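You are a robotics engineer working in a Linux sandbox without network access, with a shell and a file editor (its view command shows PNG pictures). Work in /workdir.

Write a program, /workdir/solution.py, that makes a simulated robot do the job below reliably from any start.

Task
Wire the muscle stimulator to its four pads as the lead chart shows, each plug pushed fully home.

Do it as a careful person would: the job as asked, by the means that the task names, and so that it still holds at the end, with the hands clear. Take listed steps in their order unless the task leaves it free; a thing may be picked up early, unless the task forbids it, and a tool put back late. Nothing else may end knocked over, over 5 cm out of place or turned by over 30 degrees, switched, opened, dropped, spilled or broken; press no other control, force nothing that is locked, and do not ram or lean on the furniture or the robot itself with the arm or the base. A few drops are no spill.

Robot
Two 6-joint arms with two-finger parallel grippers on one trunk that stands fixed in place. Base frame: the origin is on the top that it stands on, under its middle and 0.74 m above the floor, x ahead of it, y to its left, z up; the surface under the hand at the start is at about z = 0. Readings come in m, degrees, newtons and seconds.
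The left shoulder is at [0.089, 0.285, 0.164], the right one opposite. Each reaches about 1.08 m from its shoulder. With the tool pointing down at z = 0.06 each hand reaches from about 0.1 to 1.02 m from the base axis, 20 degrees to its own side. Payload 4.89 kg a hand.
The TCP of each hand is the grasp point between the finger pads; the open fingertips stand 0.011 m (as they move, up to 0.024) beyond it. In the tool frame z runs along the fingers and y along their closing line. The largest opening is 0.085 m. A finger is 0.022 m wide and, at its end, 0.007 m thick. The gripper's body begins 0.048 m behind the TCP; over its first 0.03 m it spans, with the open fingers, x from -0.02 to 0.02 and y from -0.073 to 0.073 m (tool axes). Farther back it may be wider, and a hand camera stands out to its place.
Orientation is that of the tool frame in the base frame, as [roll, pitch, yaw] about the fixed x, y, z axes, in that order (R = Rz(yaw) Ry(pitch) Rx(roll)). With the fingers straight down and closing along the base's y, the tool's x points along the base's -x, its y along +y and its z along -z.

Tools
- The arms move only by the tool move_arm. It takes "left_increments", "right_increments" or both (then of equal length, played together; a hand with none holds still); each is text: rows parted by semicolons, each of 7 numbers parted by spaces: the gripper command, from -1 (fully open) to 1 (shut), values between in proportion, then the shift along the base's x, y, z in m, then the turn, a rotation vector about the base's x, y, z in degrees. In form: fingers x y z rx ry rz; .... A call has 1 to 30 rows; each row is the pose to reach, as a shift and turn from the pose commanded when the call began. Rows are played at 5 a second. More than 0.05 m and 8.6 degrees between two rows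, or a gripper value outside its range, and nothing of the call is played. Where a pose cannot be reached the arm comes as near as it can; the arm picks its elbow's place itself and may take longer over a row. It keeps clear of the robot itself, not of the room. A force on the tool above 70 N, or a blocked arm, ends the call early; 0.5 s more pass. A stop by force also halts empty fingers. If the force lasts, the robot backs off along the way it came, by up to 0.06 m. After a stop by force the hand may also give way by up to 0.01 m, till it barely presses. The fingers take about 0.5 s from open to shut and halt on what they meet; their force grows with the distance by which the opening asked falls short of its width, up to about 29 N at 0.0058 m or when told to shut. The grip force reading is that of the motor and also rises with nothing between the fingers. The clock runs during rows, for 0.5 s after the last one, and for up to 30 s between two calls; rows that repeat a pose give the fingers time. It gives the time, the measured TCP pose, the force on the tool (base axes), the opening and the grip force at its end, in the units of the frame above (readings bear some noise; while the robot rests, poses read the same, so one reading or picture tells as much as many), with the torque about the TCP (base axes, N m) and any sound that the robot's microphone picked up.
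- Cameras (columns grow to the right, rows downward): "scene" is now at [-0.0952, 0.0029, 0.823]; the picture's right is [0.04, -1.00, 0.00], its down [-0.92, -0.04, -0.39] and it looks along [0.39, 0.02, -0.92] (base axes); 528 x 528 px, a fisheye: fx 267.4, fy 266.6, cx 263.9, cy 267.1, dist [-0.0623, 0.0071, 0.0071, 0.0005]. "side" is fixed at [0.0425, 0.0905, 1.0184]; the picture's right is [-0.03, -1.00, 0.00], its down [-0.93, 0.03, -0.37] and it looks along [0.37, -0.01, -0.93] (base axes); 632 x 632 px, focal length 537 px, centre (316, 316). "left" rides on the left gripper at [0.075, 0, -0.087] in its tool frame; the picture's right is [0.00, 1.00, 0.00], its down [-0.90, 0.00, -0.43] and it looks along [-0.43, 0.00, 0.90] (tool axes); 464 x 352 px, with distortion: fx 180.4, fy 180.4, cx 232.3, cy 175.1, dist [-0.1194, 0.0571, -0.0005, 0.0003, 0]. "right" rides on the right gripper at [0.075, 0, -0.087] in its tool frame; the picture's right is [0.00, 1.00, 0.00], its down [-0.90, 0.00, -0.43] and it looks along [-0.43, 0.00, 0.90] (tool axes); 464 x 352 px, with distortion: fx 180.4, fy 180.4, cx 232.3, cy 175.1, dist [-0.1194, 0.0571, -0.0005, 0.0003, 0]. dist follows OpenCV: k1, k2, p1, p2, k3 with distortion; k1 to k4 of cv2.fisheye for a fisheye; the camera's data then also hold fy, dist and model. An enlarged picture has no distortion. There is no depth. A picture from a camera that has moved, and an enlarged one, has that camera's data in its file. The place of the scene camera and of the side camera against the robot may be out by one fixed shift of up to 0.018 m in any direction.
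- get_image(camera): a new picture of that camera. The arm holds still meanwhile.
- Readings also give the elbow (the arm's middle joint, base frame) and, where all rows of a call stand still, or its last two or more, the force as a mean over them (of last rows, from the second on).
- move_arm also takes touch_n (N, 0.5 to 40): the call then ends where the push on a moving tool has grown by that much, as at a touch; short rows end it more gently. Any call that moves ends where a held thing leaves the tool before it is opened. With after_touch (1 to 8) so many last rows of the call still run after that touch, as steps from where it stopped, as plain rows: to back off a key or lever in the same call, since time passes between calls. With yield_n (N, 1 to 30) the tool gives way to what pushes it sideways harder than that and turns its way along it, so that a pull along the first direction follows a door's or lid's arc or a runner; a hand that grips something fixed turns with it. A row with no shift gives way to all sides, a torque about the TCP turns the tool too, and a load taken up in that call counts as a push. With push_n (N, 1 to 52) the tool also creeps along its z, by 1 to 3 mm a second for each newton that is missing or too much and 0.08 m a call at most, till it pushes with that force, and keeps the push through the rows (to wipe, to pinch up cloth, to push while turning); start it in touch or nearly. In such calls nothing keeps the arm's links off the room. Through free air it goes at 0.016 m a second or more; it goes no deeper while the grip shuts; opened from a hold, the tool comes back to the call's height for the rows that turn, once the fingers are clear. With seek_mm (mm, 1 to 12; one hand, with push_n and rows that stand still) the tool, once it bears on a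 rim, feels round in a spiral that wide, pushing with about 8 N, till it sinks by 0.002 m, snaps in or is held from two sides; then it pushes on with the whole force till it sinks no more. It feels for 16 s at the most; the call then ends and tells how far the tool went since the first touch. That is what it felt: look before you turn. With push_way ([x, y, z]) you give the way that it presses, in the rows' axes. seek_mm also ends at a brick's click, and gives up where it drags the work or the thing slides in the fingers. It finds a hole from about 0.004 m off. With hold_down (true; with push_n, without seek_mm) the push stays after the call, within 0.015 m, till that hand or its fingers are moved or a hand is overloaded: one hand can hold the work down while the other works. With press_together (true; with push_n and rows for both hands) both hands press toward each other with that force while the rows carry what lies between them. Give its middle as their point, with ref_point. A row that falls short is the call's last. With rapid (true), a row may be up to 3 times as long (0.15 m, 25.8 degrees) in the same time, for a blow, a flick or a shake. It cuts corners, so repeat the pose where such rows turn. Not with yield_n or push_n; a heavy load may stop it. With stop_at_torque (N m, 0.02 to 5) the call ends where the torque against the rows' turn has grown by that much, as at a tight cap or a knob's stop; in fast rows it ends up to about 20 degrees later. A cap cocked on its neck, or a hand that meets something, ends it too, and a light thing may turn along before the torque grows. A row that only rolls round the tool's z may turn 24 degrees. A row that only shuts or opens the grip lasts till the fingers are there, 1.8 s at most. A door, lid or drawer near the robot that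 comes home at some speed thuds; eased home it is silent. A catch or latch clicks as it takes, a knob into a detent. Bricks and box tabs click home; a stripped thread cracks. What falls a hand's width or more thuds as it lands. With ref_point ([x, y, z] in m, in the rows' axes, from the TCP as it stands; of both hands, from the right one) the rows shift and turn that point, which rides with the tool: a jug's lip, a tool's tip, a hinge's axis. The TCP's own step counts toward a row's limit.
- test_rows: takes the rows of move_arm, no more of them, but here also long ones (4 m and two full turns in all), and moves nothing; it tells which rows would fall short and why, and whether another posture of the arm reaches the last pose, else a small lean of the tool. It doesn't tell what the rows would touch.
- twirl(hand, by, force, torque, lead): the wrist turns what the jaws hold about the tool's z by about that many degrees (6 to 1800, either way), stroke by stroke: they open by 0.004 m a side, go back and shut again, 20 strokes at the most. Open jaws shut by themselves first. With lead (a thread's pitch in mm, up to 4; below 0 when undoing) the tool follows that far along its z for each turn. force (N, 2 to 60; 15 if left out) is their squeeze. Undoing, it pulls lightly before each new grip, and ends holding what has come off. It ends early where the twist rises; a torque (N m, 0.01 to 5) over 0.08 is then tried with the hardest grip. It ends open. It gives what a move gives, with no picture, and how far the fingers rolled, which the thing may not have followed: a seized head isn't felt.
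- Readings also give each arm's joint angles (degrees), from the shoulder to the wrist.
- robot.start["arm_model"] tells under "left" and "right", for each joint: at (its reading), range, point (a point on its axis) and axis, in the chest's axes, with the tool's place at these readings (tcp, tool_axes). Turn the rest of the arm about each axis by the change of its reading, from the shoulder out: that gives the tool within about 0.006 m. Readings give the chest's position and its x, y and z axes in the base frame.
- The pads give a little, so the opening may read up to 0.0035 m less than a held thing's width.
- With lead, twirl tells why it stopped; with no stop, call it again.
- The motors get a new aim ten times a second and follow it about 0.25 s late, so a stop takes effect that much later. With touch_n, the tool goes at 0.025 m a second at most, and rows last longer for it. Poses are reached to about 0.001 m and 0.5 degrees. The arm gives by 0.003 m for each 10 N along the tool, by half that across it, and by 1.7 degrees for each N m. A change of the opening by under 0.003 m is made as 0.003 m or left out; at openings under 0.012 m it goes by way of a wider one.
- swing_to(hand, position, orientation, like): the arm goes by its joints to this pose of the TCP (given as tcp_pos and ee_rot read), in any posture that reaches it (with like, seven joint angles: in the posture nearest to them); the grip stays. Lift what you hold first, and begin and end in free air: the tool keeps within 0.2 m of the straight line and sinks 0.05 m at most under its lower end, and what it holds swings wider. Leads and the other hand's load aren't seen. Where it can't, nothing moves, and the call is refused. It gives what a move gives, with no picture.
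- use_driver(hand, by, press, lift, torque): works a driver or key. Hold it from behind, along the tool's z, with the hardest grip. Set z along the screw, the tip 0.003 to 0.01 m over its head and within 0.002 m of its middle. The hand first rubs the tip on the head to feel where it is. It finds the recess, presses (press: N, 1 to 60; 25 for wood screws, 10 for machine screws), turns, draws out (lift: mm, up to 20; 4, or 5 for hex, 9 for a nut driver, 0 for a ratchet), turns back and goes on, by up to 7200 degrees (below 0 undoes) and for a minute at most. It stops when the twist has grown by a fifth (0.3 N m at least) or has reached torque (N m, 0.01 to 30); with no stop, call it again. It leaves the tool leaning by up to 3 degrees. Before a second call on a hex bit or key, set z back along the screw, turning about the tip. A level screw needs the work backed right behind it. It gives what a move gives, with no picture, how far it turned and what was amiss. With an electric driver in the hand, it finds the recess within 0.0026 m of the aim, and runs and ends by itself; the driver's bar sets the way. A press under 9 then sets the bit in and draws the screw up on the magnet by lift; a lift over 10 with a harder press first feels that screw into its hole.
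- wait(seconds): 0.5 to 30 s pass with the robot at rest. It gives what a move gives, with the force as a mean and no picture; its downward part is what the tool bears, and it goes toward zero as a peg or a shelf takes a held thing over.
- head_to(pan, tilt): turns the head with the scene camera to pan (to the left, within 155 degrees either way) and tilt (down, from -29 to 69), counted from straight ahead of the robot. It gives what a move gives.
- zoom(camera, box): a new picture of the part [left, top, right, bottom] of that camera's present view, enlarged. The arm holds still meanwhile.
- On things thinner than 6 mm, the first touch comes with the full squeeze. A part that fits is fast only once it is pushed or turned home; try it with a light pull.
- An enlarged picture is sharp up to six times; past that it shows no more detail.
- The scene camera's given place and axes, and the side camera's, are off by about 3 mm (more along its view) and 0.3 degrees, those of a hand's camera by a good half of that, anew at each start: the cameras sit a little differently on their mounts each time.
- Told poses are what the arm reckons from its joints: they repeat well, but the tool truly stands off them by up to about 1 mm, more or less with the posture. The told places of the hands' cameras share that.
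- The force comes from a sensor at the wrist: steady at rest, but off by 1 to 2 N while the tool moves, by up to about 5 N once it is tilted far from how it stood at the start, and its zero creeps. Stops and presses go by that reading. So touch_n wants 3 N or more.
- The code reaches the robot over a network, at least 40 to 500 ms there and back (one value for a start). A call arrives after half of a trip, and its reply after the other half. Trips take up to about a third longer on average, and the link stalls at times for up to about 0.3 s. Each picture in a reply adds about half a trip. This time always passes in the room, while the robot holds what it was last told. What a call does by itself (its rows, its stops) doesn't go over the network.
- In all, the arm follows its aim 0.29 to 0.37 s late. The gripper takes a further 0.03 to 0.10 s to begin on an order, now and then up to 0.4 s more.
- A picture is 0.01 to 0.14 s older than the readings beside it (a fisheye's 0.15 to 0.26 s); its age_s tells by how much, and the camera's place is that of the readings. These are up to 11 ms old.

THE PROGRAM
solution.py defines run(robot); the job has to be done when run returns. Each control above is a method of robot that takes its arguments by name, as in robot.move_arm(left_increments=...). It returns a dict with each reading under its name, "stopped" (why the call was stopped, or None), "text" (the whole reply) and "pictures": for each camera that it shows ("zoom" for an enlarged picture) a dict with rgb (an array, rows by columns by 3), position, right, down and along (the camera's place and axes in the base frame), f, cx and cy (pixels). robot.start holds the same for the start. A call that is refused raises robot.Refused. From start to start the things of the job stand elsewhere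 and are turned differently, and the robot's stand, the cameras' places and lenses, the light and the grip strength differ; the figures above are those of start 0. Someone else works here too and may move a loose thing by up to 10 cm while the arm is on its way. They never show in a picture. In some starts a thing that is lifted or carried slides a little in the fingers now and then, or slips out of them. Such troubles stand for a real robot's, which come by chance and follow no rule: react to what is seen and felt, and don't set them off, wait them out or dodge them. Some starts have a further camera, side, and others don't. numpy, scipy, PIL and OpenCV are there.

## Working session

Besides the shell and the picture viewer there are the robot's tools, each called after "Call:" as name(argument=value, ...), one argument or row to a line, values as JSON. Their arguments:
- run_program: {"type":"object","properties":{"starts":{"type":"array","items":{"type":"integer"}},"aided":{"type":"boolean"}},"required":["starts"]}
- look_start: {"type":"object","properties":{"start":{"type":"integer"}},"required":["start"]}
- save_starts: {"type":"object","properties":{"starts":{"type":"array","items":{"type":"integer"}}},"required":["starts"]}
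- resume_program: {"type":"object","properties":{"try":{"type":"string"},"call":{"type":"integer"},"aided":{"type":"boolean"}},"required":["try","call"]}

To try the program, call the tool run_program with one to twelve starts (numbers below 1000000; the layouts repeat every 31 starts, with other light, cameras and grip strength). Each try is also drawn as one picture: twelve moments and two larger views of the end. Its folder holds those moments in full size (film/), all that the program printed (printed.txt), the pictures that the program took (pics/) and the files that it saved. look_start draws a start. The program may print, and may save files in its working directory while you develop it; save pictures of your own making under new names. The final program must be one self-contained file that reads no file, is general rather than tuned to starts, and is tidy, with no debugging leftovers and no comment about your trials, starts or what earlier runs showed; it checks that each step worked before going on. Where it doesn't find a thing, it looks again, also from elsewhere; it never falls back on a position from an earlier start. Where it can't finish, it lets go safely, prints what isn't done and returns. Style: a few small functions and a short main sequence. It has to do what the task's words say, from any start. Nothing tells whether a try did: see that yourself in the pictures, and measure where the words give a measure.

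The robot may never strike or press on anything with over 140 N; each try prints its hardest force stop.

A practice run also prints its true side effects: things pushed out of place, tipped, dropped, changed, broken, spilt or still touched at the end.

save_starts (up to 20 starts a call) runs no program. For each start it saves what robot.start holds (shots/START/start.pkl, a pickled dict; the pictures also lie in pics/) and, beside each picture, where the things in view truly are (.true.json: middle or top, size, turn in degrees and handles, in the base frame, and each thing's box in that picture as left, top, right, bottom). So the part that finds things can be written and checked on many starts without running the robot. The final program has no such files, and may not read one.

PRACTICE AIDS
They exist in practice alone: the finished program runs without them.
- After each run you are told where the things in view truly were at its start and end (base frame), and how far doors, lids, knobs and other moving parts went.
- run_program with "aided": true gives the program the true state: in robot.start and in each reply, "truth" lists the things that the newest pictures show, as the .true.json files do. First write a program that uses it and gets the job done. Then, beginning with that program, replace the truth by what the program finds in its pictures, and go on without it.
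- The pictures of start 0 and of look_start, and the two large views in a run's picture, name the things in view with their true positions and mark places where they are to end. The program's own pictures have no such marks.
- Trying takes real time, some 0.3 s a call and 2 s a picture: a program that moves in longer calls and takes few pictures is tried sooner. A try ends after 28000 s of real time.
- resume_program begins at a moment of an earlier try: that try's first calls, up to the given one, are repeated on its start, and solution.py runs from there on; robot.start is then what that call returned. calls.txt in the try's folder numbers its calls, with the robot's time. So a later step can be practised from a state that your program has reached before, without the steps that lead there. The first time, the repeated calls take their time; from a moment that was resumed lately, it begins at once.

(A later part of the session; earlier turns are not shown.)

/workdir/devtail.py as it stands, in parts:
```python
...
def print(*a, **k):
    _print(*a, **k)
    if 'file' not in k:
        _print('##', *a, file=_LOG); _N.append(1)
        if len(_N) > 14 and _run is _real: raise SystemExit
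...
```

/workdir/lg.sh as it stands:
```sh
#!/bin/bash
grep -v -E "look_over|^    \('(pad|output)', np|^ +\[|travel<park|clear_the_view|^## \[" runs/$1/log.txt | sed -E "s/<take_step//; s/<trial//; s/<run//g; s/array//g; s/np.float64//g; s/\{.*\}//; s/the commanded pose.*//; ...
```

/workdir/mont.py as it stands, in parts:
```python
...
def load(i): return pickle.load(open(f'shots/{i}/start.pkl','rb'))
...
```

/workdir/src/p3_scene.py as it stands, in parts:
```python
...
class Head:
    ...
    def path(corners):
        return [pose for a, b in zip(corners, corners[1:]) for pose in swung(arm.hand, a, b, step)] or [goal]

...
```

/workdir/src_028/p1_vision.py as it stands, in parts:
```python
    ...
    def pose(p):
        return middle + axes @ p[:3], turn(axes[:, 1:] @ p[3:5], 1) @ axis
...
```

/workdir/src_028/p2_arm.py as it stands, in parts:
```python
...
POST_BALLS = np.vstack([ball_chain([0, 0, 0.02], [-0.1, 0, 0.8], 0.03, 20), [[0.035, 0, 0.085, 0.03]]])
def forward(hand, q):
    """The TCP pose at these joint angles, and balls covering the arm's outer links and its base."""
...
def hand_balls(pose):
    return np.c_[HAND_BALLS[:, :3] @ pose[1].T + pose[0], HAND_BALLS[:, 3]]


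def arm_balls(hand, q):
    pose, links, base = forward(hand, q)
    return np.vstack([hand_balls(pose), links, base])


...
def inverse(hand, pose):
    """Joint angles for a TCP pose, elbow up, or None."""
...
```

View /workdir/runs/030_start14/film.png

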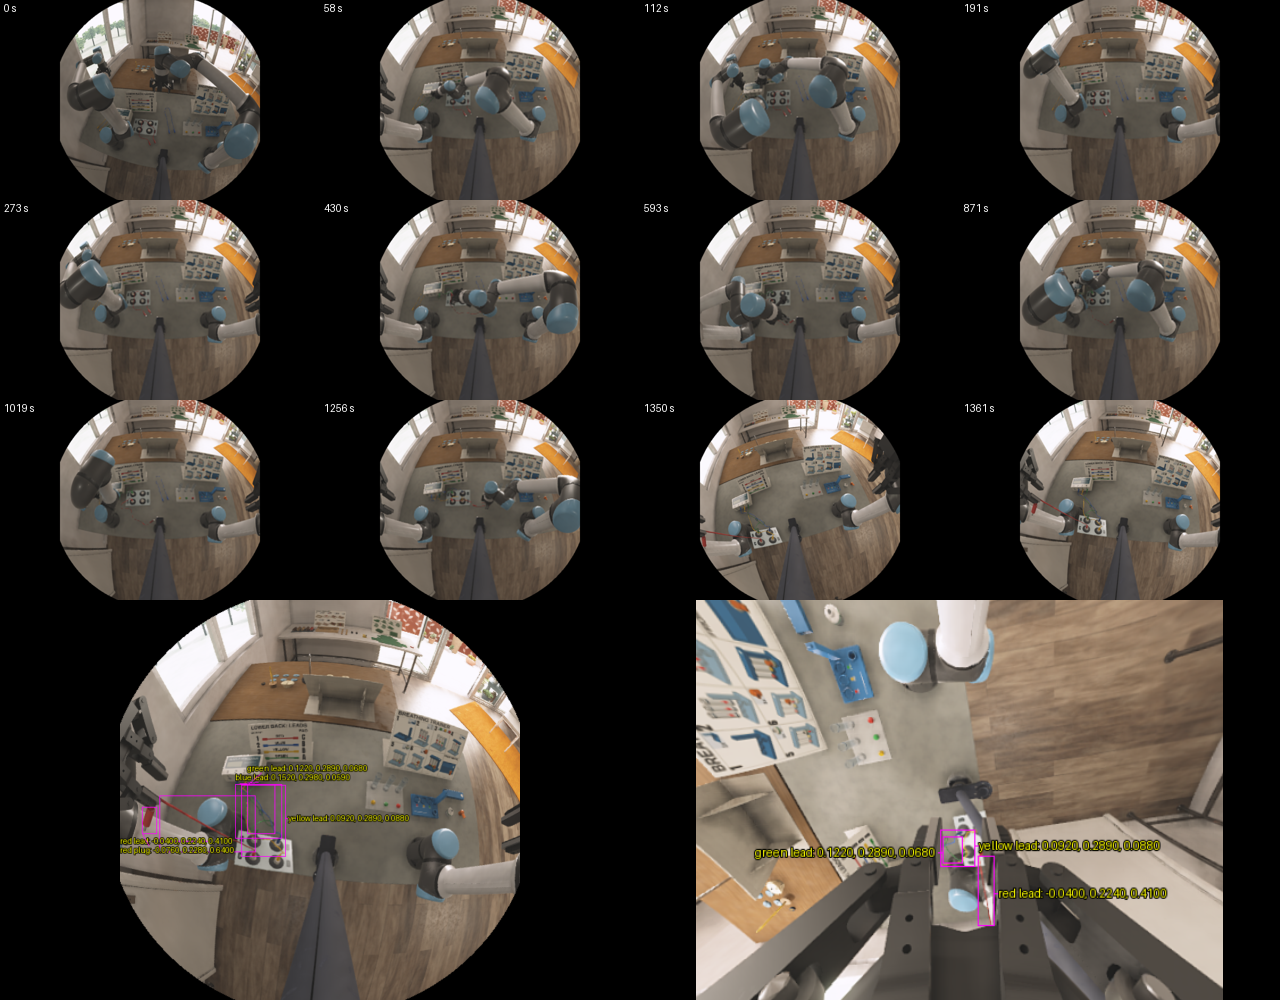

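```bash
cd /workdir && grep -n "'work'" runs/030_start14/log.txt | tail -4 | cut -c1-80; n=$(grep -n "'work'" runs/030_start14/log.txt | tail -2 | head -1 | cut -d: -f1); tail -n +$n runs/030_start14/log.txt | grep -v -E "look_over|^    \('(pad|output)', np" | sed -E "s/<take_step//; s/<run//g; s/array//g; s/np.float64//g; s/the commanded pose.*//" | cut -c1-210 | head -70; cat zz.py
```

```text
879:    ('work', 'blue', ['output'], 'plug_in', array([  0.258,  -0.008,   0.   
941:    ('work', 'red', ['output'], 'move_lead', array([ 0.0585,  0.1585,  0.   
972:    ('work', 'red', ['output'], 'plug_in', array([ 0.1995,  0.049 ,  0.    ,
997:    ('work', 'red', ['output'], 'plug_in', array([ 0.1965,  0.049 ,  0.    ,
    ('work', 'red', ['output'], 'plug_in', ([ 0.1995,  0.049 ,  0.    , 50.    ]), ('output', 'left', -5))
628 t1273 travel<pick_plug<plug_in l [0.1999 0.0493 0.1151] [180, 5, 50] F [0.4, 0.8, 1.3] w 0.0262 0.0  ['hardest press of base, trunk or arm so far: 71 N'] 
629 z188 look<sight<pick_plug left real 1882
630 t1274 come_down<pick_plug<plug_in l [0.1946 0.037  0.0469] [-180, 5, 53] F [-0.1, 0.6, 0.9] w 0.0262 0.1  ['hardest press of base, trunk or arm so far: 71 N'] 
631 t1276 come_down<pick_plug<plug_in l [0.1946 0.0366 0.0304] [-180, 5, 53] F [0.4, 1.7, 2.2] w 0.0262 0.6  ['hardest press of base, trunk or arm so far: 71 N'] row 6 (left hand): TOUCH; the c
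## red lead: something lies in the way of the fingers
632 t1278 grip<let_go<withdraw l [0.1946 0.0366 0.0304] [-180, 5, 53] F [0.4, 1.3, 2.0] w 0.0262 0.1  ['hardest press of base, trunk or arm so far: 71 N'] 
633 t1279 let_go<withdraw l [0.1964 0.0396 0.1297] [-180, 5, 53] F [0.1, 1.1, 0.0] w 0.0262 0.1  ['hardest press of base, trunk or arm so far: 71 N'] 
634 t1284 travel<park<withdraw l [-0.0393  0.2145  0.6717] [180, 1, 100] F [0.5, 0.7, 1.0] w 0.0262 0.0  ['hardest press of base, trunk or arm so far: 71 N'] 
638 z192 look<check_seats<survey scene real 1900
    ('flat', (0.62), ([ 0.2715,  0.198 , -0.0008,  2.6321,  0.146 , -0.2833]))
    ('seat', 'red', 0.59, -0.7, 0.59)
    ('seat', 'blue', 0.74, -0.2, 0.74)
    ('seat', 'yellow', 0.55, -0.2, 0.55)
    ('seat', 'green', 0.59, -1.0, 0.59)
639 z193 look<check_seats<survey scene real 1901
    ('flat', (1.0), ([ 0.3468,  0.4377,  0.0018,  5.9787, -0.1653, -0.3998]))
    ('seat', 'blue', 0.86, -0.7, 0.86)
    ('seat', 'yellow', 0.72, -0.2, 0.72)
    ('seat', 'green', 0.67, -1.2, 0.67)
    ('work', 'red', ['output'], 'plug_in', ([ 0.1965,  0.049 ,  0.    , 60.    ]), ('output', 'left', -5))
640 t1292 travel<pick_plug<plug_in l [0.1969 0.05   0.1139] [180, 5, 60] F [0.5, 1.2, 1.1] w 0.0262 0.1  ['hardest press of base, trunk or arm so far: 71 N'] 
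641 z194 look<sight<pick_plug left real 1907
642 t1294 come_down<pick_plug<plug_in l [0.1948 0.0377 0.0465] [180, 5, 60] F [0.0, 0.9, 1.0] w 0.0262 0.0  ['hardest press of base, trunk or arm so far: 71 N'] 
643 t1297 come_down<pick_plug<plug_in l [0.1945 0.0369 0.0273] [180, 5, 60] F [-0.6, 2.2, 3.0] w 0.0262 0.0  ['hardest press of base, trunk or arm so far: 71 N'] row 6 (left hand): TOUCH; the c
644 z195 look<pick_plug<plug_in left real 1914
    ('plug', 0.91, ([ 0.0361,  0.9934,  1.1051, -0.2687,  2.6692,  0.0024]))
    ('hold', ([ 0.0086, -0.    ,  0.0195]), ([ 0.9952,  0.    , -0.098 ]))
645 t1299 grip<take<pick_plug l [0.1945 0.0368 0.0278] [180, 5, 60] F [1.5, -0.5, 3.1] w 0.0118 39.5  ['hardest press of base, trunk or arm so far: 71 N'] 
646 t1300 pick_plug<plug_in l [0.1944 0.0373 0.1065] [-180, 5, 60] F [-3.9, 1.1, -1.1] w 0.0118 38.5  ['hardest press of base, trunk or arm so far: 71 N'] 
647 z196 look<check_hold<pick_plug left real 1922
    ('plug', 0.5, ([0.1315, 1.0355, 0.1761, 0.031 , 0.0554, 0.2176]))
648 t1306 travel<carry<plug_in l [0.3384 0.2363 0.1871] [-175, 0, 179] F [-1.6, 1.6, -0.7] w 0.0122 39.1  ['hardest press of base, trunk or arm so far: 71 N'] 
649 t1311 travel<carry<plug_in l [0.3236 0.446  0.2134] [172, -5, -48] F [-0.7, 0.4, 0.2] w 0.0023 41.1  ['hardest press of base, trunk or arm so far: 71 N'] 
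650 t1314 travel<carry<plug_in l [0.2981 0.5252 0.1916] [165, 5, 4] F [-0.9, -3.2, -0.5] w 0.0023 40.9  ['hardest press of base, trunk or arm so far: 71 N'] 
651 z197 look<carry<plug_in left real 1955
    ('flat', (1.0), ([ 0.348 ,  0.4369,  0.0022,  6.4044, -0.0649, -0.0646]))
652 t1316 take_aim<plug_in l [0.2757 0.5014 0.127 ] [165, 5, 5] F [0.9, -0.2, 6.3] w 0.0023 41.1  ['hardest press of base, trunk or arm so far: 71 N'] 
653 z198 look<take_aim<plug_in left real 1961
    ('flat', (1.0), ([ 0.3478,  0.437 ,  0.0023,  6.4026, -0.0511, -0.2   ]))
## red lead: the red plug is not in the fingers
654 t1318 put_back<withdraw l [0.275  0.501  0.1554] [165, 5, 5] F [0.4, 0.7, 0.3] w 0.0023 41.2  ['hardest press of base, trunk or arm so far: 71 N'] 
655 t1323 travel<put_back<withdraw l [0.3261 0.3871 0.1681] [-175, -12, -128] F [0.3, -0.2, 0.9] w 0.0023 40.8  ['hardest press of base, trunk or arm so far: 71 N'] 
656 t1328 travel<put_back<withdraw l [0.3096 0.2454 0.1857] [-175, 13, 100] F [0.3, 0.5, 0.4] w 0.0019 40.3  ['hardest press of base, trunk or arm so far: 71 N'] 
657 t1333 travel<put_back<withdraw l [0.2274 0.073  0.1163] [177, 8, 42] F [0.8, 0.9, 0.4] w 0.0023 41.0  ['hardest press of base, trunk or arm so far: 71 N'] 
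658 t1334 travel<put_back<withdraw l [0.1943 0.0369 0.067 ] [180, 5, 60] F [0.7, 1.7, 1.0] w 0.0023 40.9  ['hardest press of base, trunk or arm so far: 71 N'] 
659 t1336 put_back<withdraw l [0.1948 0.0371 0.0442] [180, 5, 60] F [-0.5, 2.1, 1.6] w 0.0023 40.8  ['hardest press of base, trunk or arm so far: 71 N'] row 7 (left hand): TOUCH; the c
660 t1338 grip<let_go<withdraw l [0.1947 0.0372 0.0442] [180, 5, 60] F [0.2, 0.7, 0.5] w 0.0262 0.1  ['hardest press of base, trunk or arm so far: 71 N'] 
661 t1340 let_go<withdraw l [0.1961 0.0405 0.1445] [180, 5, 60] F [0.3, 0.5, -0.3] w 0.0258 0.1  ['hardest press of base, trunk or arm so far: 71 N'] 
662 t1344 travel<park<withdraw l [-0.0401  0.2136  0.671 ] [180, 0, 100] F [0.5, 0.6, -2.3] w 0.0258 0.0  ['hardest press of base, trunk or arm so far: 71 N'] 
## the pad board or the stimulator is not in view
## the pad board or the stimulator is not in view
## the pad board or the stimulator is not in view
## the pad board or the stimulator is not in view
## the pad board or the stimulator is not in view
## the pad board or the stimulator is not in view
## Not done: the red lead into output 1
import sys,pickle,cv2,numpy as np
run=sys.argv[1]; cols=int(sys.argv[2]); sc=float(sys.argv[3]); ims=[]
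for n in sys.argv[4:]:
    r=run
    if ':' in n: r,n=n.split(':')
    im=pickle.load(open(f'runs/{r}/z{int(n):03d}.pkl','rb'))['pic']['rgb']; im=cv2.resize(im,None,fx=sc,fy=sc,interpolation=cv2.INTER_AREA); cv2.putText(im,n,(3,14),0,0.5,(255,0,255),1); ims.append(im)
H=max(i.shape[0] for i in ims);W=max(i.shape[1] for i in ims)
ims=[cv2.copyMakeBorder(i,0,H-i.shape[0]+2,0,W-i.shape[1]+2,0) for i in ims]
while len(ims)%cols: ims.append(ims[0]*0)
cv2.imwrite('v/m.png',np.vstack([np.hstack(ims[i:i+cols]) for i in range(0,len(ims),cols)])[...,::-1])
```

```bash
cd /workdir && python zz.py 030_start14 3 0.9 192 193 194 195 196 197 198 199 200; grep -n -m3 "hardest" runs/030_start14/log.txt | cut -c1-250; ls runs/030_start14 | grep -v pkl; ls runs/030_start14/film
```

```text
565:373 t764 bear_down<push_home<plug_in r [0.3674 0.3469 0.095 ] [-126, 55, -60] F [2.7, -0.8, 2.6] w 0.0122 0.1  ['hardest press of base, trunk or arm so far: 71 N'] row 7 (right hand): the arm was blocked (forearm on something outside); the com
567:374 t765 ease_off<withdraw<take_step r [0.3673 0.347  0.0998] [-127, 54, -60] F [1.1, -0.1, 0.1] w 0.0122 0.0  ['hardest press of base, trunk or arm so far: 71 N'] 
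568:375 t767 ease_off<withdraw<take_step r [0.3397 0.2984 0.1201] [-127, 54, -60] F [1.6, -0.6, 0.2] w 0.0122 0.1  ['hardest press of base, trunk or arm so far: 71 N'] 
calls.txt
film
film.png
log.txt
pics
printed.txt
solution.py
00_0s.png
01_58s.png
02_112s.png
03_191s.png
04_273s.png
05_430s.png
06_593s.png
07_871s.png
08_1019s.png
09_1256s.png
10_1350s.png
11_1361s.png
```

View /workdir/v/m.png

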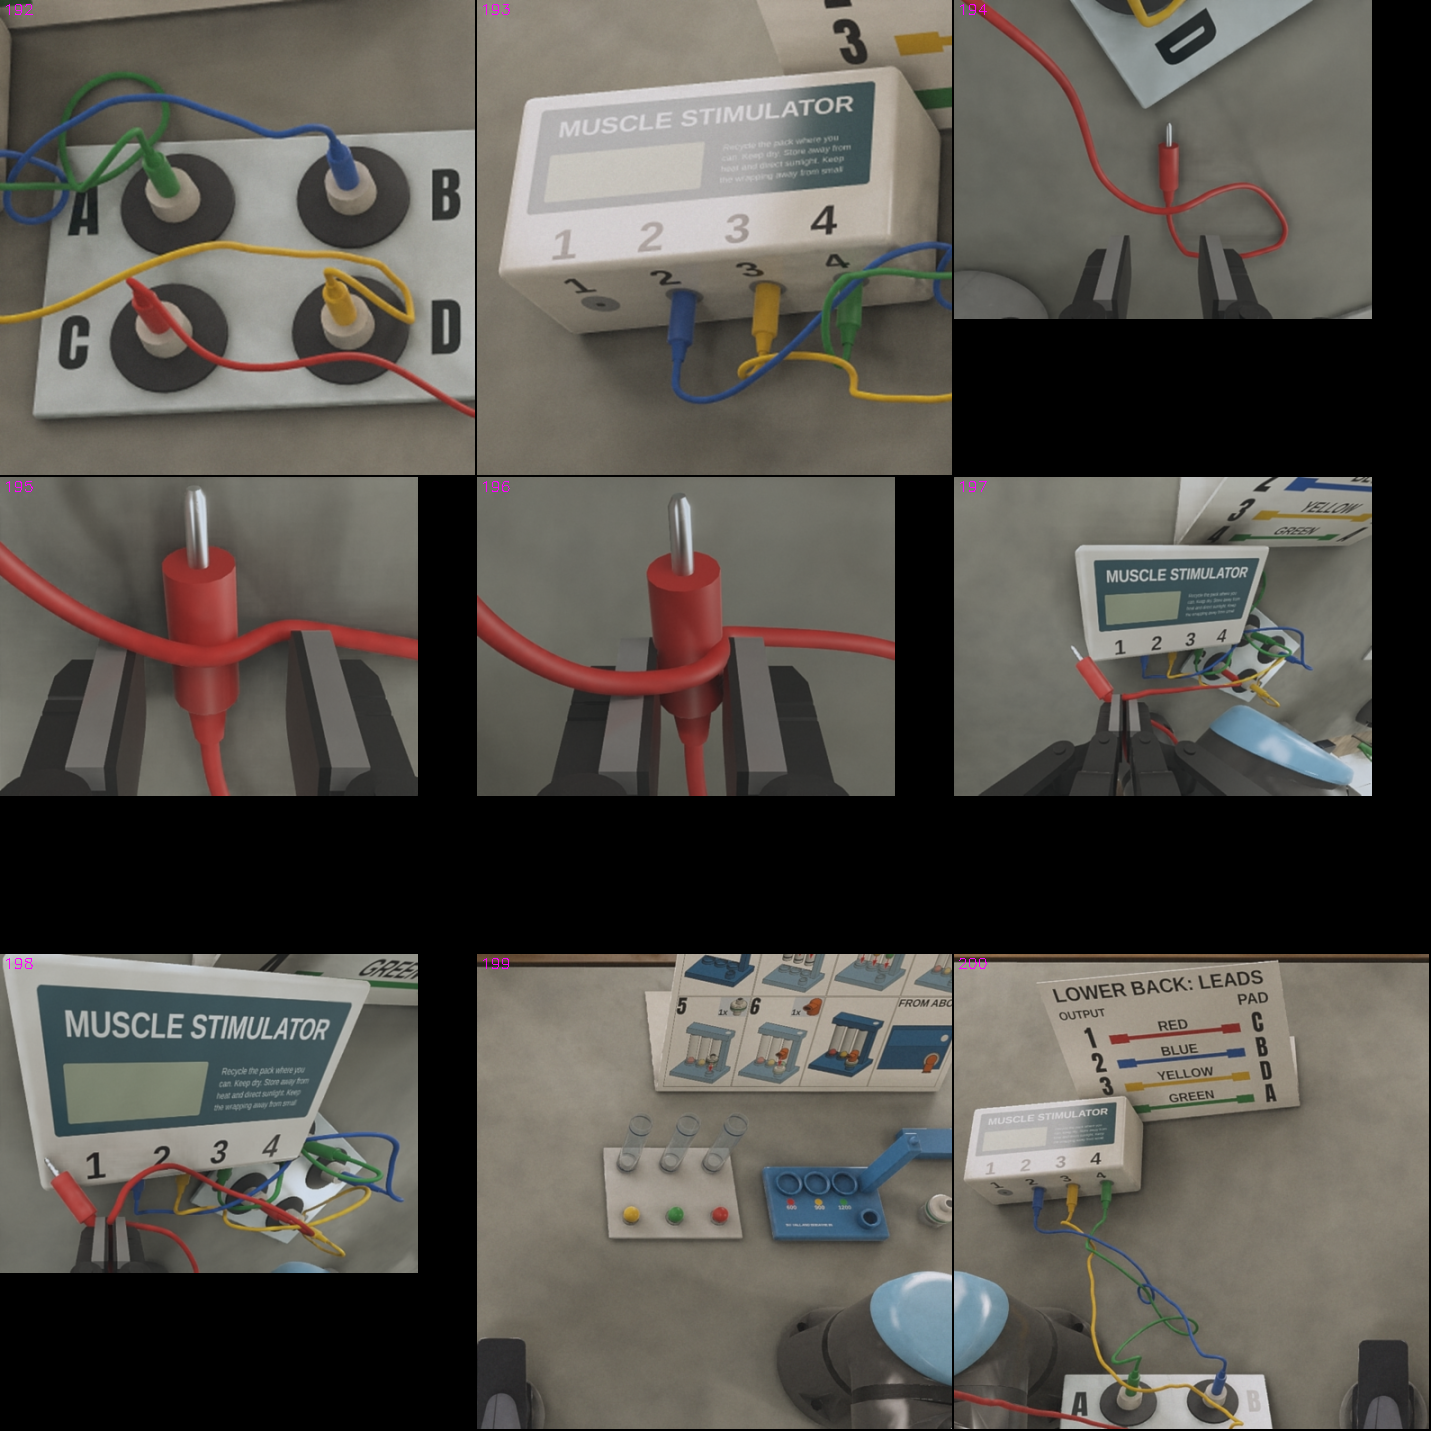

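```bash
cd /workdir && cat > seg.sh <<'E'
#!/bin/bash
# seg.sh run k [k2] : log of the k-th work item
a=$(grep -n "'work'" runs/$1/log.txt | sed -n "$2p" | cut -d: -f1); k2=${3:-$2}; b=$(grep -n "'work'" runs/$1/log.txt | sed -n "$((k2+1))p" | cut -d: -f1)
sed -n "$a,$((${b:-99999}-1))p" runs/$1/log.txt | grep -v -E "look_over|^    \('(pad|output)', np|'gap'.*\(0.0\)" | sed -E "s/<take_step//; s/<run//g; s/array//g; s/np.float64//g; s/the commanded pose.*//; s/\['hardest[^]]*\]//; s/ +/ /g" | cut -c1-${W:-200}
E
cat > wk.sh <<'E'
#!/bin/bash
for r in "$@"; do echo == $r; grep -E "^##|'work'" runs/$r/log.txt | sed -E "s/array//g; s/np.float64//g; s/ +/ /g; s/'//g" | awk '/work/{n++; printf "%d", n} {print}' | cut -c1-130; done
E
chmod +x seg.sh wk.sh; ./seg.sh 030_start6 10 11; python - <<'E'
import pickle
s=pickle.load(open('shots/0/start.pkl','rb'))
for j in s['arm_model']['left']['joints'] if 'joints' in s['arm_model']['left'] else s['arm_model']['left'].items(): print(j)
E
```

```text
 ('work', 'yellow', ['pad', 'output'], 'plug_in', ([ 0.3135, 0.8365, 0. , 190. ]), ('output', 'left', -12))
313 t646 travel<pick_plug<plug_in l [0.5356 0.3211 0.3959] [-176, 6, 149] F [1.0, 0.1, 1.0] w 0.0256 0.1 
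314 t651 travel<pick_plug<plug_in l [0.3022 0.8343 0.1142] [180, 12, -170] F [0.7, -0.1, 0.7] w 0.0256 0.1 
315 z098 look<sight<pick_plug left real 1013
316 t653 come_down<pick_plug<plug_in l [0.3172 0.8361 0.0472] [180, 12, -170] F [0.8, 0.6, 0.3] w 0.0256 0.0 
317 t655 come_down<pick_plug<plug_in l [0.3201 0.8367 0.0259] [-180, 12, -170] F [0.7, 0.3, 0.5] w 0.0256 0.1 
318 z099 look<pick_plug<plug_in left real 1016
 ('plug', 0.99, ([-1.0664, -0.0372, -0.5785, 1.2576, 0.1668, 0.0969]))
 ('hold', ([0.0106, 0. , 0.0187]), ([ 0.9838, 0. , -0.1795]))
319 t657 grip<take<pick_plug l [0.32 0.8367 0.0259] [-180, 12, -170] F [0.8, 0.1, 0.3] w 0.012 36.9 
320 t659 pick_plug<plug_in l [0.3201 0.8368 0.1062] [-180, 12, -170] F [0.2, -0.1, -0.9] w 0.012 37.0 
321 z100 look<check_hold<pick_plug left real 1021
 ('plug', 0.78, ([ 0.0088, 0.0739, -0.1149, -0.047 , 0.1472, 0.0626]))
322 t664 travel<carry<plug_in l [0.326 0.5505 0.185 ] [173, 1, -44] F [0.6, 1.1, 0.3] w 0.012 36.6 
323 t667 travel<carry<plug_in l [0.2864 0.4789 0.1962] [175, 10, -7] F [0.9, 0.8, 1.7] w 0.012 36.8 
324 z101 look<carry<plug_in left real 1038
 ('flat', (0.99), ([ 0.3293, 0.4911, 0.0015, -5.8066, -0.0929, -0.0271]))
325 t669 take_aim<plug_in l [0.2621 0.4747 0.1262] [175, 10, -7] F [0.4, 0.5, 1.7] w 0.012 37.0 
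326 z102 look<take_aim<plug_in left real 1043
 ('flat', (0.99), ([ 0.3292, 0.4908, 0.0017, -5.7927, -0.0402, -0.1829]))
327 z103 look<check_hold<plug_in left real 1044
 ('plug', 0.71, ([ 1.181 , -0.0417, -0.0913, -0.0318, -0.3574, 0.0822]))
328 t672 plug_in l [0.2243 0.4803 0.0991] [175, 10, -6] F [0.9, 1.1, 1.4] w 0.012 37.0 
## yellow lead: the left arm did not get there: None
329 t673 put_back<withdraw l [0.2244 0.4803 0.1289] [175, 10, -6] F [0.4, -0.1, 1.1] w 0.012 36.9 
330 t678 travel<put_back<withdraw l [0.3196 0.7344 0.1089] [-174, 3, -125] F [0.1, -0.5, 0.3] w 0.012 36.6 
331 t681 travel<put_back<withdraw l [0.3201 0.8367 0.0664] [180, 12, -170] F [0.7, 0.5, 0.2] w 0.012 37.4 
332 t683 put_back<withdraw l [0.3202 0.8368 0.0289] [180, 12, -170] F [1.0, 0.0, -0.3] w 0.012 36.4 
333 t685 grip<let_go<withdraw l [0.3202 0.8368 0.0289] [180, 12, -170] F [0.9, 0.2, -0.2] w 0.0265 0.0 
334 t686 let_go<withdraw l [0.3117 0.8348 0.1282] [180, 12, -170] F [0.4, 0.2, -0.3] w 0.0265 0.2 
335 t691 travel<park<withdraw l [0.4837 0.2327 0.4477] [-177, 4, 143] F [0.8, 0.8, 1.2] w 0.0265 0.0 
336 t696 travel<park<withdraw l [-0.0399 0.214 0.6718] [180, 0, 100] F [0.8, -0.2, 1.1] w 0.0265 0.0 
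340 z107 look<check_seats<survey scene real 1081
 ('flat', (0.73), ([ 0.2448, 0.256 , -0.0021, 2.7095, -0.2939, -0.259 ]))
 ('seat', 'red', 0.81, -0.7, 0.81)
 ('seat', 'blue', 0.79, -0.2, 0.79)
 ('seat', 'green', 0.66, 0.3, 0.66)
341 z108 look<check_seats<survey scene real 1082
 ('flat', (0.98), ([ 0.3272, 0.4881, 0.0007, -6.0363, -0.3872, -0.1855]))
 ('seat', 'red', 0.74, -0.7, 0.74)
 ('seat', 'blue', 0.85, -0.5, 0.85)
 ('seat', 'green', 0.85, -0.5, 0.85)
 ('pinch', 'left', ([ 0.297 , 0.7495, 0. , 100. ]), (0, 0), ([0.2871, 0.8009]), 'output')
 ('landing', (([0.315, 0.71 , 0. , 0. ]), 180), (0.05236233322857857))
 ('work', 'yellow', ['pad', 'output'], 'move_lead', ([ 0.297 , 0.7495, 0. , 100. ]), '')
342 t713 travel<pinch<move_lead l [0.5076 0.3861 0.3528] [-180, 0, 100] F [1.4, 0.6, 0.4] w 0.0196 0.1 
343 t716 travel<pinch<move_lead l [0.2974 0.7487 0.1135] [180, 0, 100] F [0.2, 0.5, 0.8] w 0.0196 0.1 
344 z109 look<sight<pinch left real 1103
345 t718 come_down<pinch<move_lead l [0.2942 0.75 0.0443] [-180, 0, 106] F [0.2, 0.7, 0.4] w 0.0196 0.1 
346 t721 come_down<pinch<move_lead l [0.2944 0.7502 0.0239] [-180, 0, 106] F [0.2, 0.2, 1.2] w 0.0196 0.1 row 6 (left hand): TOUCH; the c
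347 t722 grip<take<pinch l [0.2944 0.7502 0.0239] [-180, 0, 106] F [0.7, 0.1, 0.7] w 0.002 36.3 
348 t724 pinch<move_lead l [0.2944 0.7497 0.0284] [-180, 0, 106] F [0.5, 0.2, -0.1] w 0.002 36.3 
349 t729 travel<tip_up<move_lead r [0.2705 0.1636 0.5575] [-162, 23, -66] F [-0.7, -1.0, 1.9] w 0.0 26.6 
350 t733 travel<tip_up<move_lead r [0.3169 0.3874 0.1943] [-130, 0, -6] F [0.9, -0.2, 2.4] w 0.0 26.7 
351 z110 look<tip_up<move_lead right real 1127
 ('flat', (0.98), ([ 0.3257, 0.4895, 0.0005, -6.0079, 0.3622, -0.0918]))
352 t735 tip_up<move_lead r [0.3173 0.3874 0.1867] [-130, 0, -6] F [0.4, 0.2, 3.0] w 0.0 26.8 
## yellow lead: the right arm did not get there: None
353 t736 ease_off<withdraw r [0.3173 0.3873 0.1915] [-130, 0, -6] F [-0.5, 0.0, 1.9] w 0.0 26.5 
354 t738 ease_off<withdraw r [0.3122 0.3412 0.2306] [-130, 0, -6] F [0.4, 0.6, 2.0] w 0.0 26.5 
355 t739 put_back<withdraw l [0.2943 0.7494 0.0582] [-180, 0, 106] F [0.6, 1.1, 0.0] w 0.002 37.0 
356 t740 travel<put_back<withdraw l [0.2941 0.7495 0.0643] [-180, 0, 106] F [0.8, 1.1, 0.9] w 0.002 37.1 
357 t743 put_back<withdraw l [0.2943 0.7501 0.0267] [-180, 0, 106] F [0.2, 0.8, 0.7] w 0.002 36.2 
358 t744 grip<let_go<withdraw l [0.2943 0.7501 0.0267] [-180, 0, 106] F [0.2, 0.9, 0.8] w 0.026 0.0 
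359 t746 let_go<withdraw l [0.2941 0.7497 0.1267] [-180, 0, 106] F [0.3, 1.6, 0.3] w 0.026 0.0 
360 t752 travel<park<withdraw r [0.2378 0.1231 0.5647] [-168, 22, -73] F [-0.4, -0.6, 2.0] w 0.0 26.5 
361 t756 travel<park<withdraw r [-0.0402 -0.2145 0.6721] [-180, 0, -100] F [0.4, -0.4, 0.4] w 0.0 26.6 
362 t761 travel<park<withdraw l [0.3819 0.1779 0.4849] [180, 0, 102] F [1.3, 0.5, 0.4] w 0.026 0.1 
363 t764 travel<park<withdraw l [-0.0397 0.2133 0.672 ] [180, 0, 100] F [0.6, 0.2, 0.7] w 0.026 0.0 
367 z114 look<check_seats<survey scene real 1166
 ('flat', (0.72), ([ 0.2447, 0.256 , -0.0018, 2.7074, -0.3313, -0.242 ]))
 ('seat', 'red', 0.82, -0.7, 0.82)
 ('seat', 'blue', 0.78, -0.2, 0.78)
 ('seat', 'green', 0.66, 0.3, 0.66)
368 z115 look<check_seats<survey scene real 1168
 ('flat', (0.98), ([ 0.3273, 0.4883, 0.0005, -6.0174, -0.3596, -0.1878]))
 ('seat', 'red', 0.77, -0.5, 0.77)
 ('seat', 'blue', 0.88, -0.5, 0.88)
 ('seat', 'green', 0.88, -0.5, 0.88)
 ('pinch', 'left', ([ 0.33 , 0.6925, 0. , 140. ]), (0, 20), ([0.2788, 0.7977]), 'output')
 ('landing', (([0.34, 0.71, 0. , 0. ]), 180), (0.1170008164708095))
('at', [-12.14, -11.95, 0.0, 106.28, 94.35, 89.95, -12.06])
('range', [[-170.0, 170.0], [-95.0, 112.0], [0.0, 0.0], [2.0, 164.0], [-66.0, 273.0], [-170.0, 170.0], [-175.0, 175.0]])
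('point', [[0.06, 0.42, 0.0], [0.089, 0.2851, 0.0], [0.089, 0.2851, 0.0], [-0.0246, 0.3947, 0.4158], [0.3576, 0.4768, 0.3862], [0.3843, 0.3527, 0.3862], [0.4821, 0.3736, 0.2862]])
('axis', [[0.0, 0.0, -1.0], [-0.2103, 0.9776, 0.0], [0.0, 0.0, 0.0], [-0.2103, 0.9776, 0.0], [0.2103, -0.9776, 0.0], [0.9776, 0.2103, 0.0002], [-0.0004, 0.0008, 1.0]])
('slides', [False, False, False, False, False, False, False])
('tcp', [0.4821, 0.3735, 0.1442])
('tool_axes', [[-1.0, -0.0014, -0.0004], [-0.0014, 1.0, -0.0008], [0.0004, -0.0008, -1.0]])
```

```bash
cd /workdir && ./seg.sh 030_start5 3 | head -24; cat > /tmp/c.py <<'E'
import sys; sys.path.insert(0,'/workdir')
from tv1 import *
def rp(p,e): return np.array(p),Rotation.from_euler('xyz',e,degrees=True).as_matrix()
def selfgaps(hand,pose,other=None):
    q=inverse(hand,pose); (_,links,base),tool=forward(hand,q),hand_balls(pose); balls=np.vstack([tool,links])
    out={}
    for name,a,b in (('tool-base',tool,base),('wrist-base',links[:6],base),('fore-base',links[6:14],base),('tool-fore',tool,links[8:14]),('tool-upper',tool,links[14:]),('wrist-upper',links[:6],links[17:]),('post',balls,POST_BALLS))+((('other',np.vstack([balls,base]),other),) if other is not None else ()):
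        D=cdist(a[:,:3],b[:,:3])-a[:,3:]-b[:,3]; out[name]=(round(D.min()*1e3),*map(int,np.unravel_index(D.argmin(),D.shape)))
    return q.round().tolist(),out
if __name__=='__main__':
  print(selfgaps('left',rp([0.2243,0.4803,0.0991],[175,10,-6])))
  print(selfgaps('left',rp([0.2243,0.4803,0.058],[175,10,-6])))
  L=arm_balls('left',inverse('left',rp([0.2944,0.7497,0.0284],[180,0,106])))
  print(selfgaps('right',rp([0.3173,0.3874,0.1867],[-130,0,-6]),L))
  print(selfgaps('right',rp([0.3173,0.3874,0.115],[-130,0,-6]),L))
E
python /tmp/c.py
```

```text
 ('work', 'red', ['output'], 'plug_in', ([ 0.2625, -0.0425, 0. , 260. ]), ('output', 'left', -5))
71 t140 travel<pick_plug<plug_in l [ 0.223 -0.078 0.2427] [178, 4, -134] F [-0.2, 0.0, 0.1] w 0.026 0.1 
72 t142 travel<pick_plug<plug_in l [ 0.263 -0.0435 0.1141] [-180, 5, -100] F [-0.1, -0.6, 0.2] w 0.026 0.0 
73 z028 look<sight<pick_plug left real 184
74 t144 come_down<pick_plug<plug_in l [ 0.2635 -0.0415 0.0466] [-180, 5, -97] F [-0.2, -0.1, 0.3] w 0.026 0.1 
75 t146 come_down<pick_plug<plug_in l [ 0.2633 -0.0406 0.025 ] [-180, 5, -97] F [-0.5, -0.3, 0.8] w 0.026 0.5 
76 z029 look<pick_plug<plug_in left real 187
 ('plug', 1.0, ([-0.3754, -0.1263, 1.22 , -0.0452, -1.9746, 0.0318]))
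 ('hold', ([0.0082, 0. , 0.0171]), ([ 0.9954, 0. , -0.0958]))
77 t148 grip<take<pick_plug l [ 0.2632 -0.0406 0.0254] [-180, 5, -97] F [-0.7, -0.1, 1.0] w 0.012 29.5 
78 t149 pick_plug<plug_in l [ 0.2632 -0.041 0.1056] [-180, 5, -97] F [-0.4, -0.1, -0.9] w 0.012 30.5 
79 z030 look<check_hold<pick_plug left real 194
 ('plug', 0.73, ([-0.1348, -0.0238, -0.1345, -0.032 , 0.2908, -0.0131]))
80 t155 travel<carry<plug_in l [0.2793 0.3438 0.1861] [169, 1, -76] F [-0.1, -1.0, 0.1] w 0.0116 29.8 
81 t158 travel<carry<plug_in l [0.2993 0.5379 0.1593] [130, 3, -1] F [2.0, 1.9, -0.5] w 0.012 29.5 
82 z031 look<carry<plug_in left real 218
 ('flat', (1.0), ([ 0.3495, 0.4012, 0.0015, 4.7146, -0.0675, 0.0076]))
83 t160 take_aim<plug_in l [0.2794 0.4755 0.1162] [125, 3, 0] F [2.1, 2.8, -0.6] w 0.012 29.9 
84 z032 look<take_aim<plug_in left real 224
 ('flat', (1.0), ([ 0.3493, 0.4016, 0.0012, 4.7019, -0.0908, -0.0397]))
85 z033 look<check_hold<plug_in left real 225
 ('plug', 0.65, ([ 0.4958, -0.1166, 0.1025, 0.0346, -0.1032, 0.0769]))
86 t162 plug_in l [0.2498 0.473 0.1162] [125, 3, 0] F [2.6, 2.4, -0.5] w 0.012 30.0 
## red lead: the left arm did not get there: None
([-57.0, -44.0, 151.0, 98.0, 97.0, 118.0], {'tool-base': (32, 6, 7), 'wrist-base': (81, 5, 4), 'fore-base': (80, 0, 4), 'tool-fore': (169, 18, 0), 'tool-upper': (83, 6, 8), 'wrist-upper': (91, 2, 5), 'post': (-4, 35, 11)})
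([-57.0, -39.0, 157.0, 109.0, 97.0, 118.0], {'tool-base': (37, 6, 7), 'wrist-base': (45, 5, 4), 'fore-base': (44, 0, 4), 'tool-fore': (171, 18, 0), 'tool-upper': (96, 6, 8), 'wrist-upper': (57, 2, 5), 'post': (24, 35, 11)})
([58.0, 39.0, 87.0, 172.0, 70.0, -108.0], {'tool-base': (604, 18, 8), 'wrist-base': (486, 5, 4), 'fore-base': (305, 7, 4), 'tool-fore': (162, 18, 0), 'tool-upper': (324, 18, 2), 'wrist-upper': (303, 2, 0), 'post': (55, 35, 11), 'other': (36, 4, 50)})
([58.0, 45.0, 88.0, 180.0, 70.0, -108.0], {'tool-base': (593, 18, 8), 'wrist-base': (480, 5, 1), 'fore-base': (306, 7, 4), 'tool-fore': (156, 18, 0), 'tool-upper': (313, 18, 2), 'wrist-upper': (301, 2, 0), 'post': (50, 35, 10), 'other': (23, 16, 50)})
```

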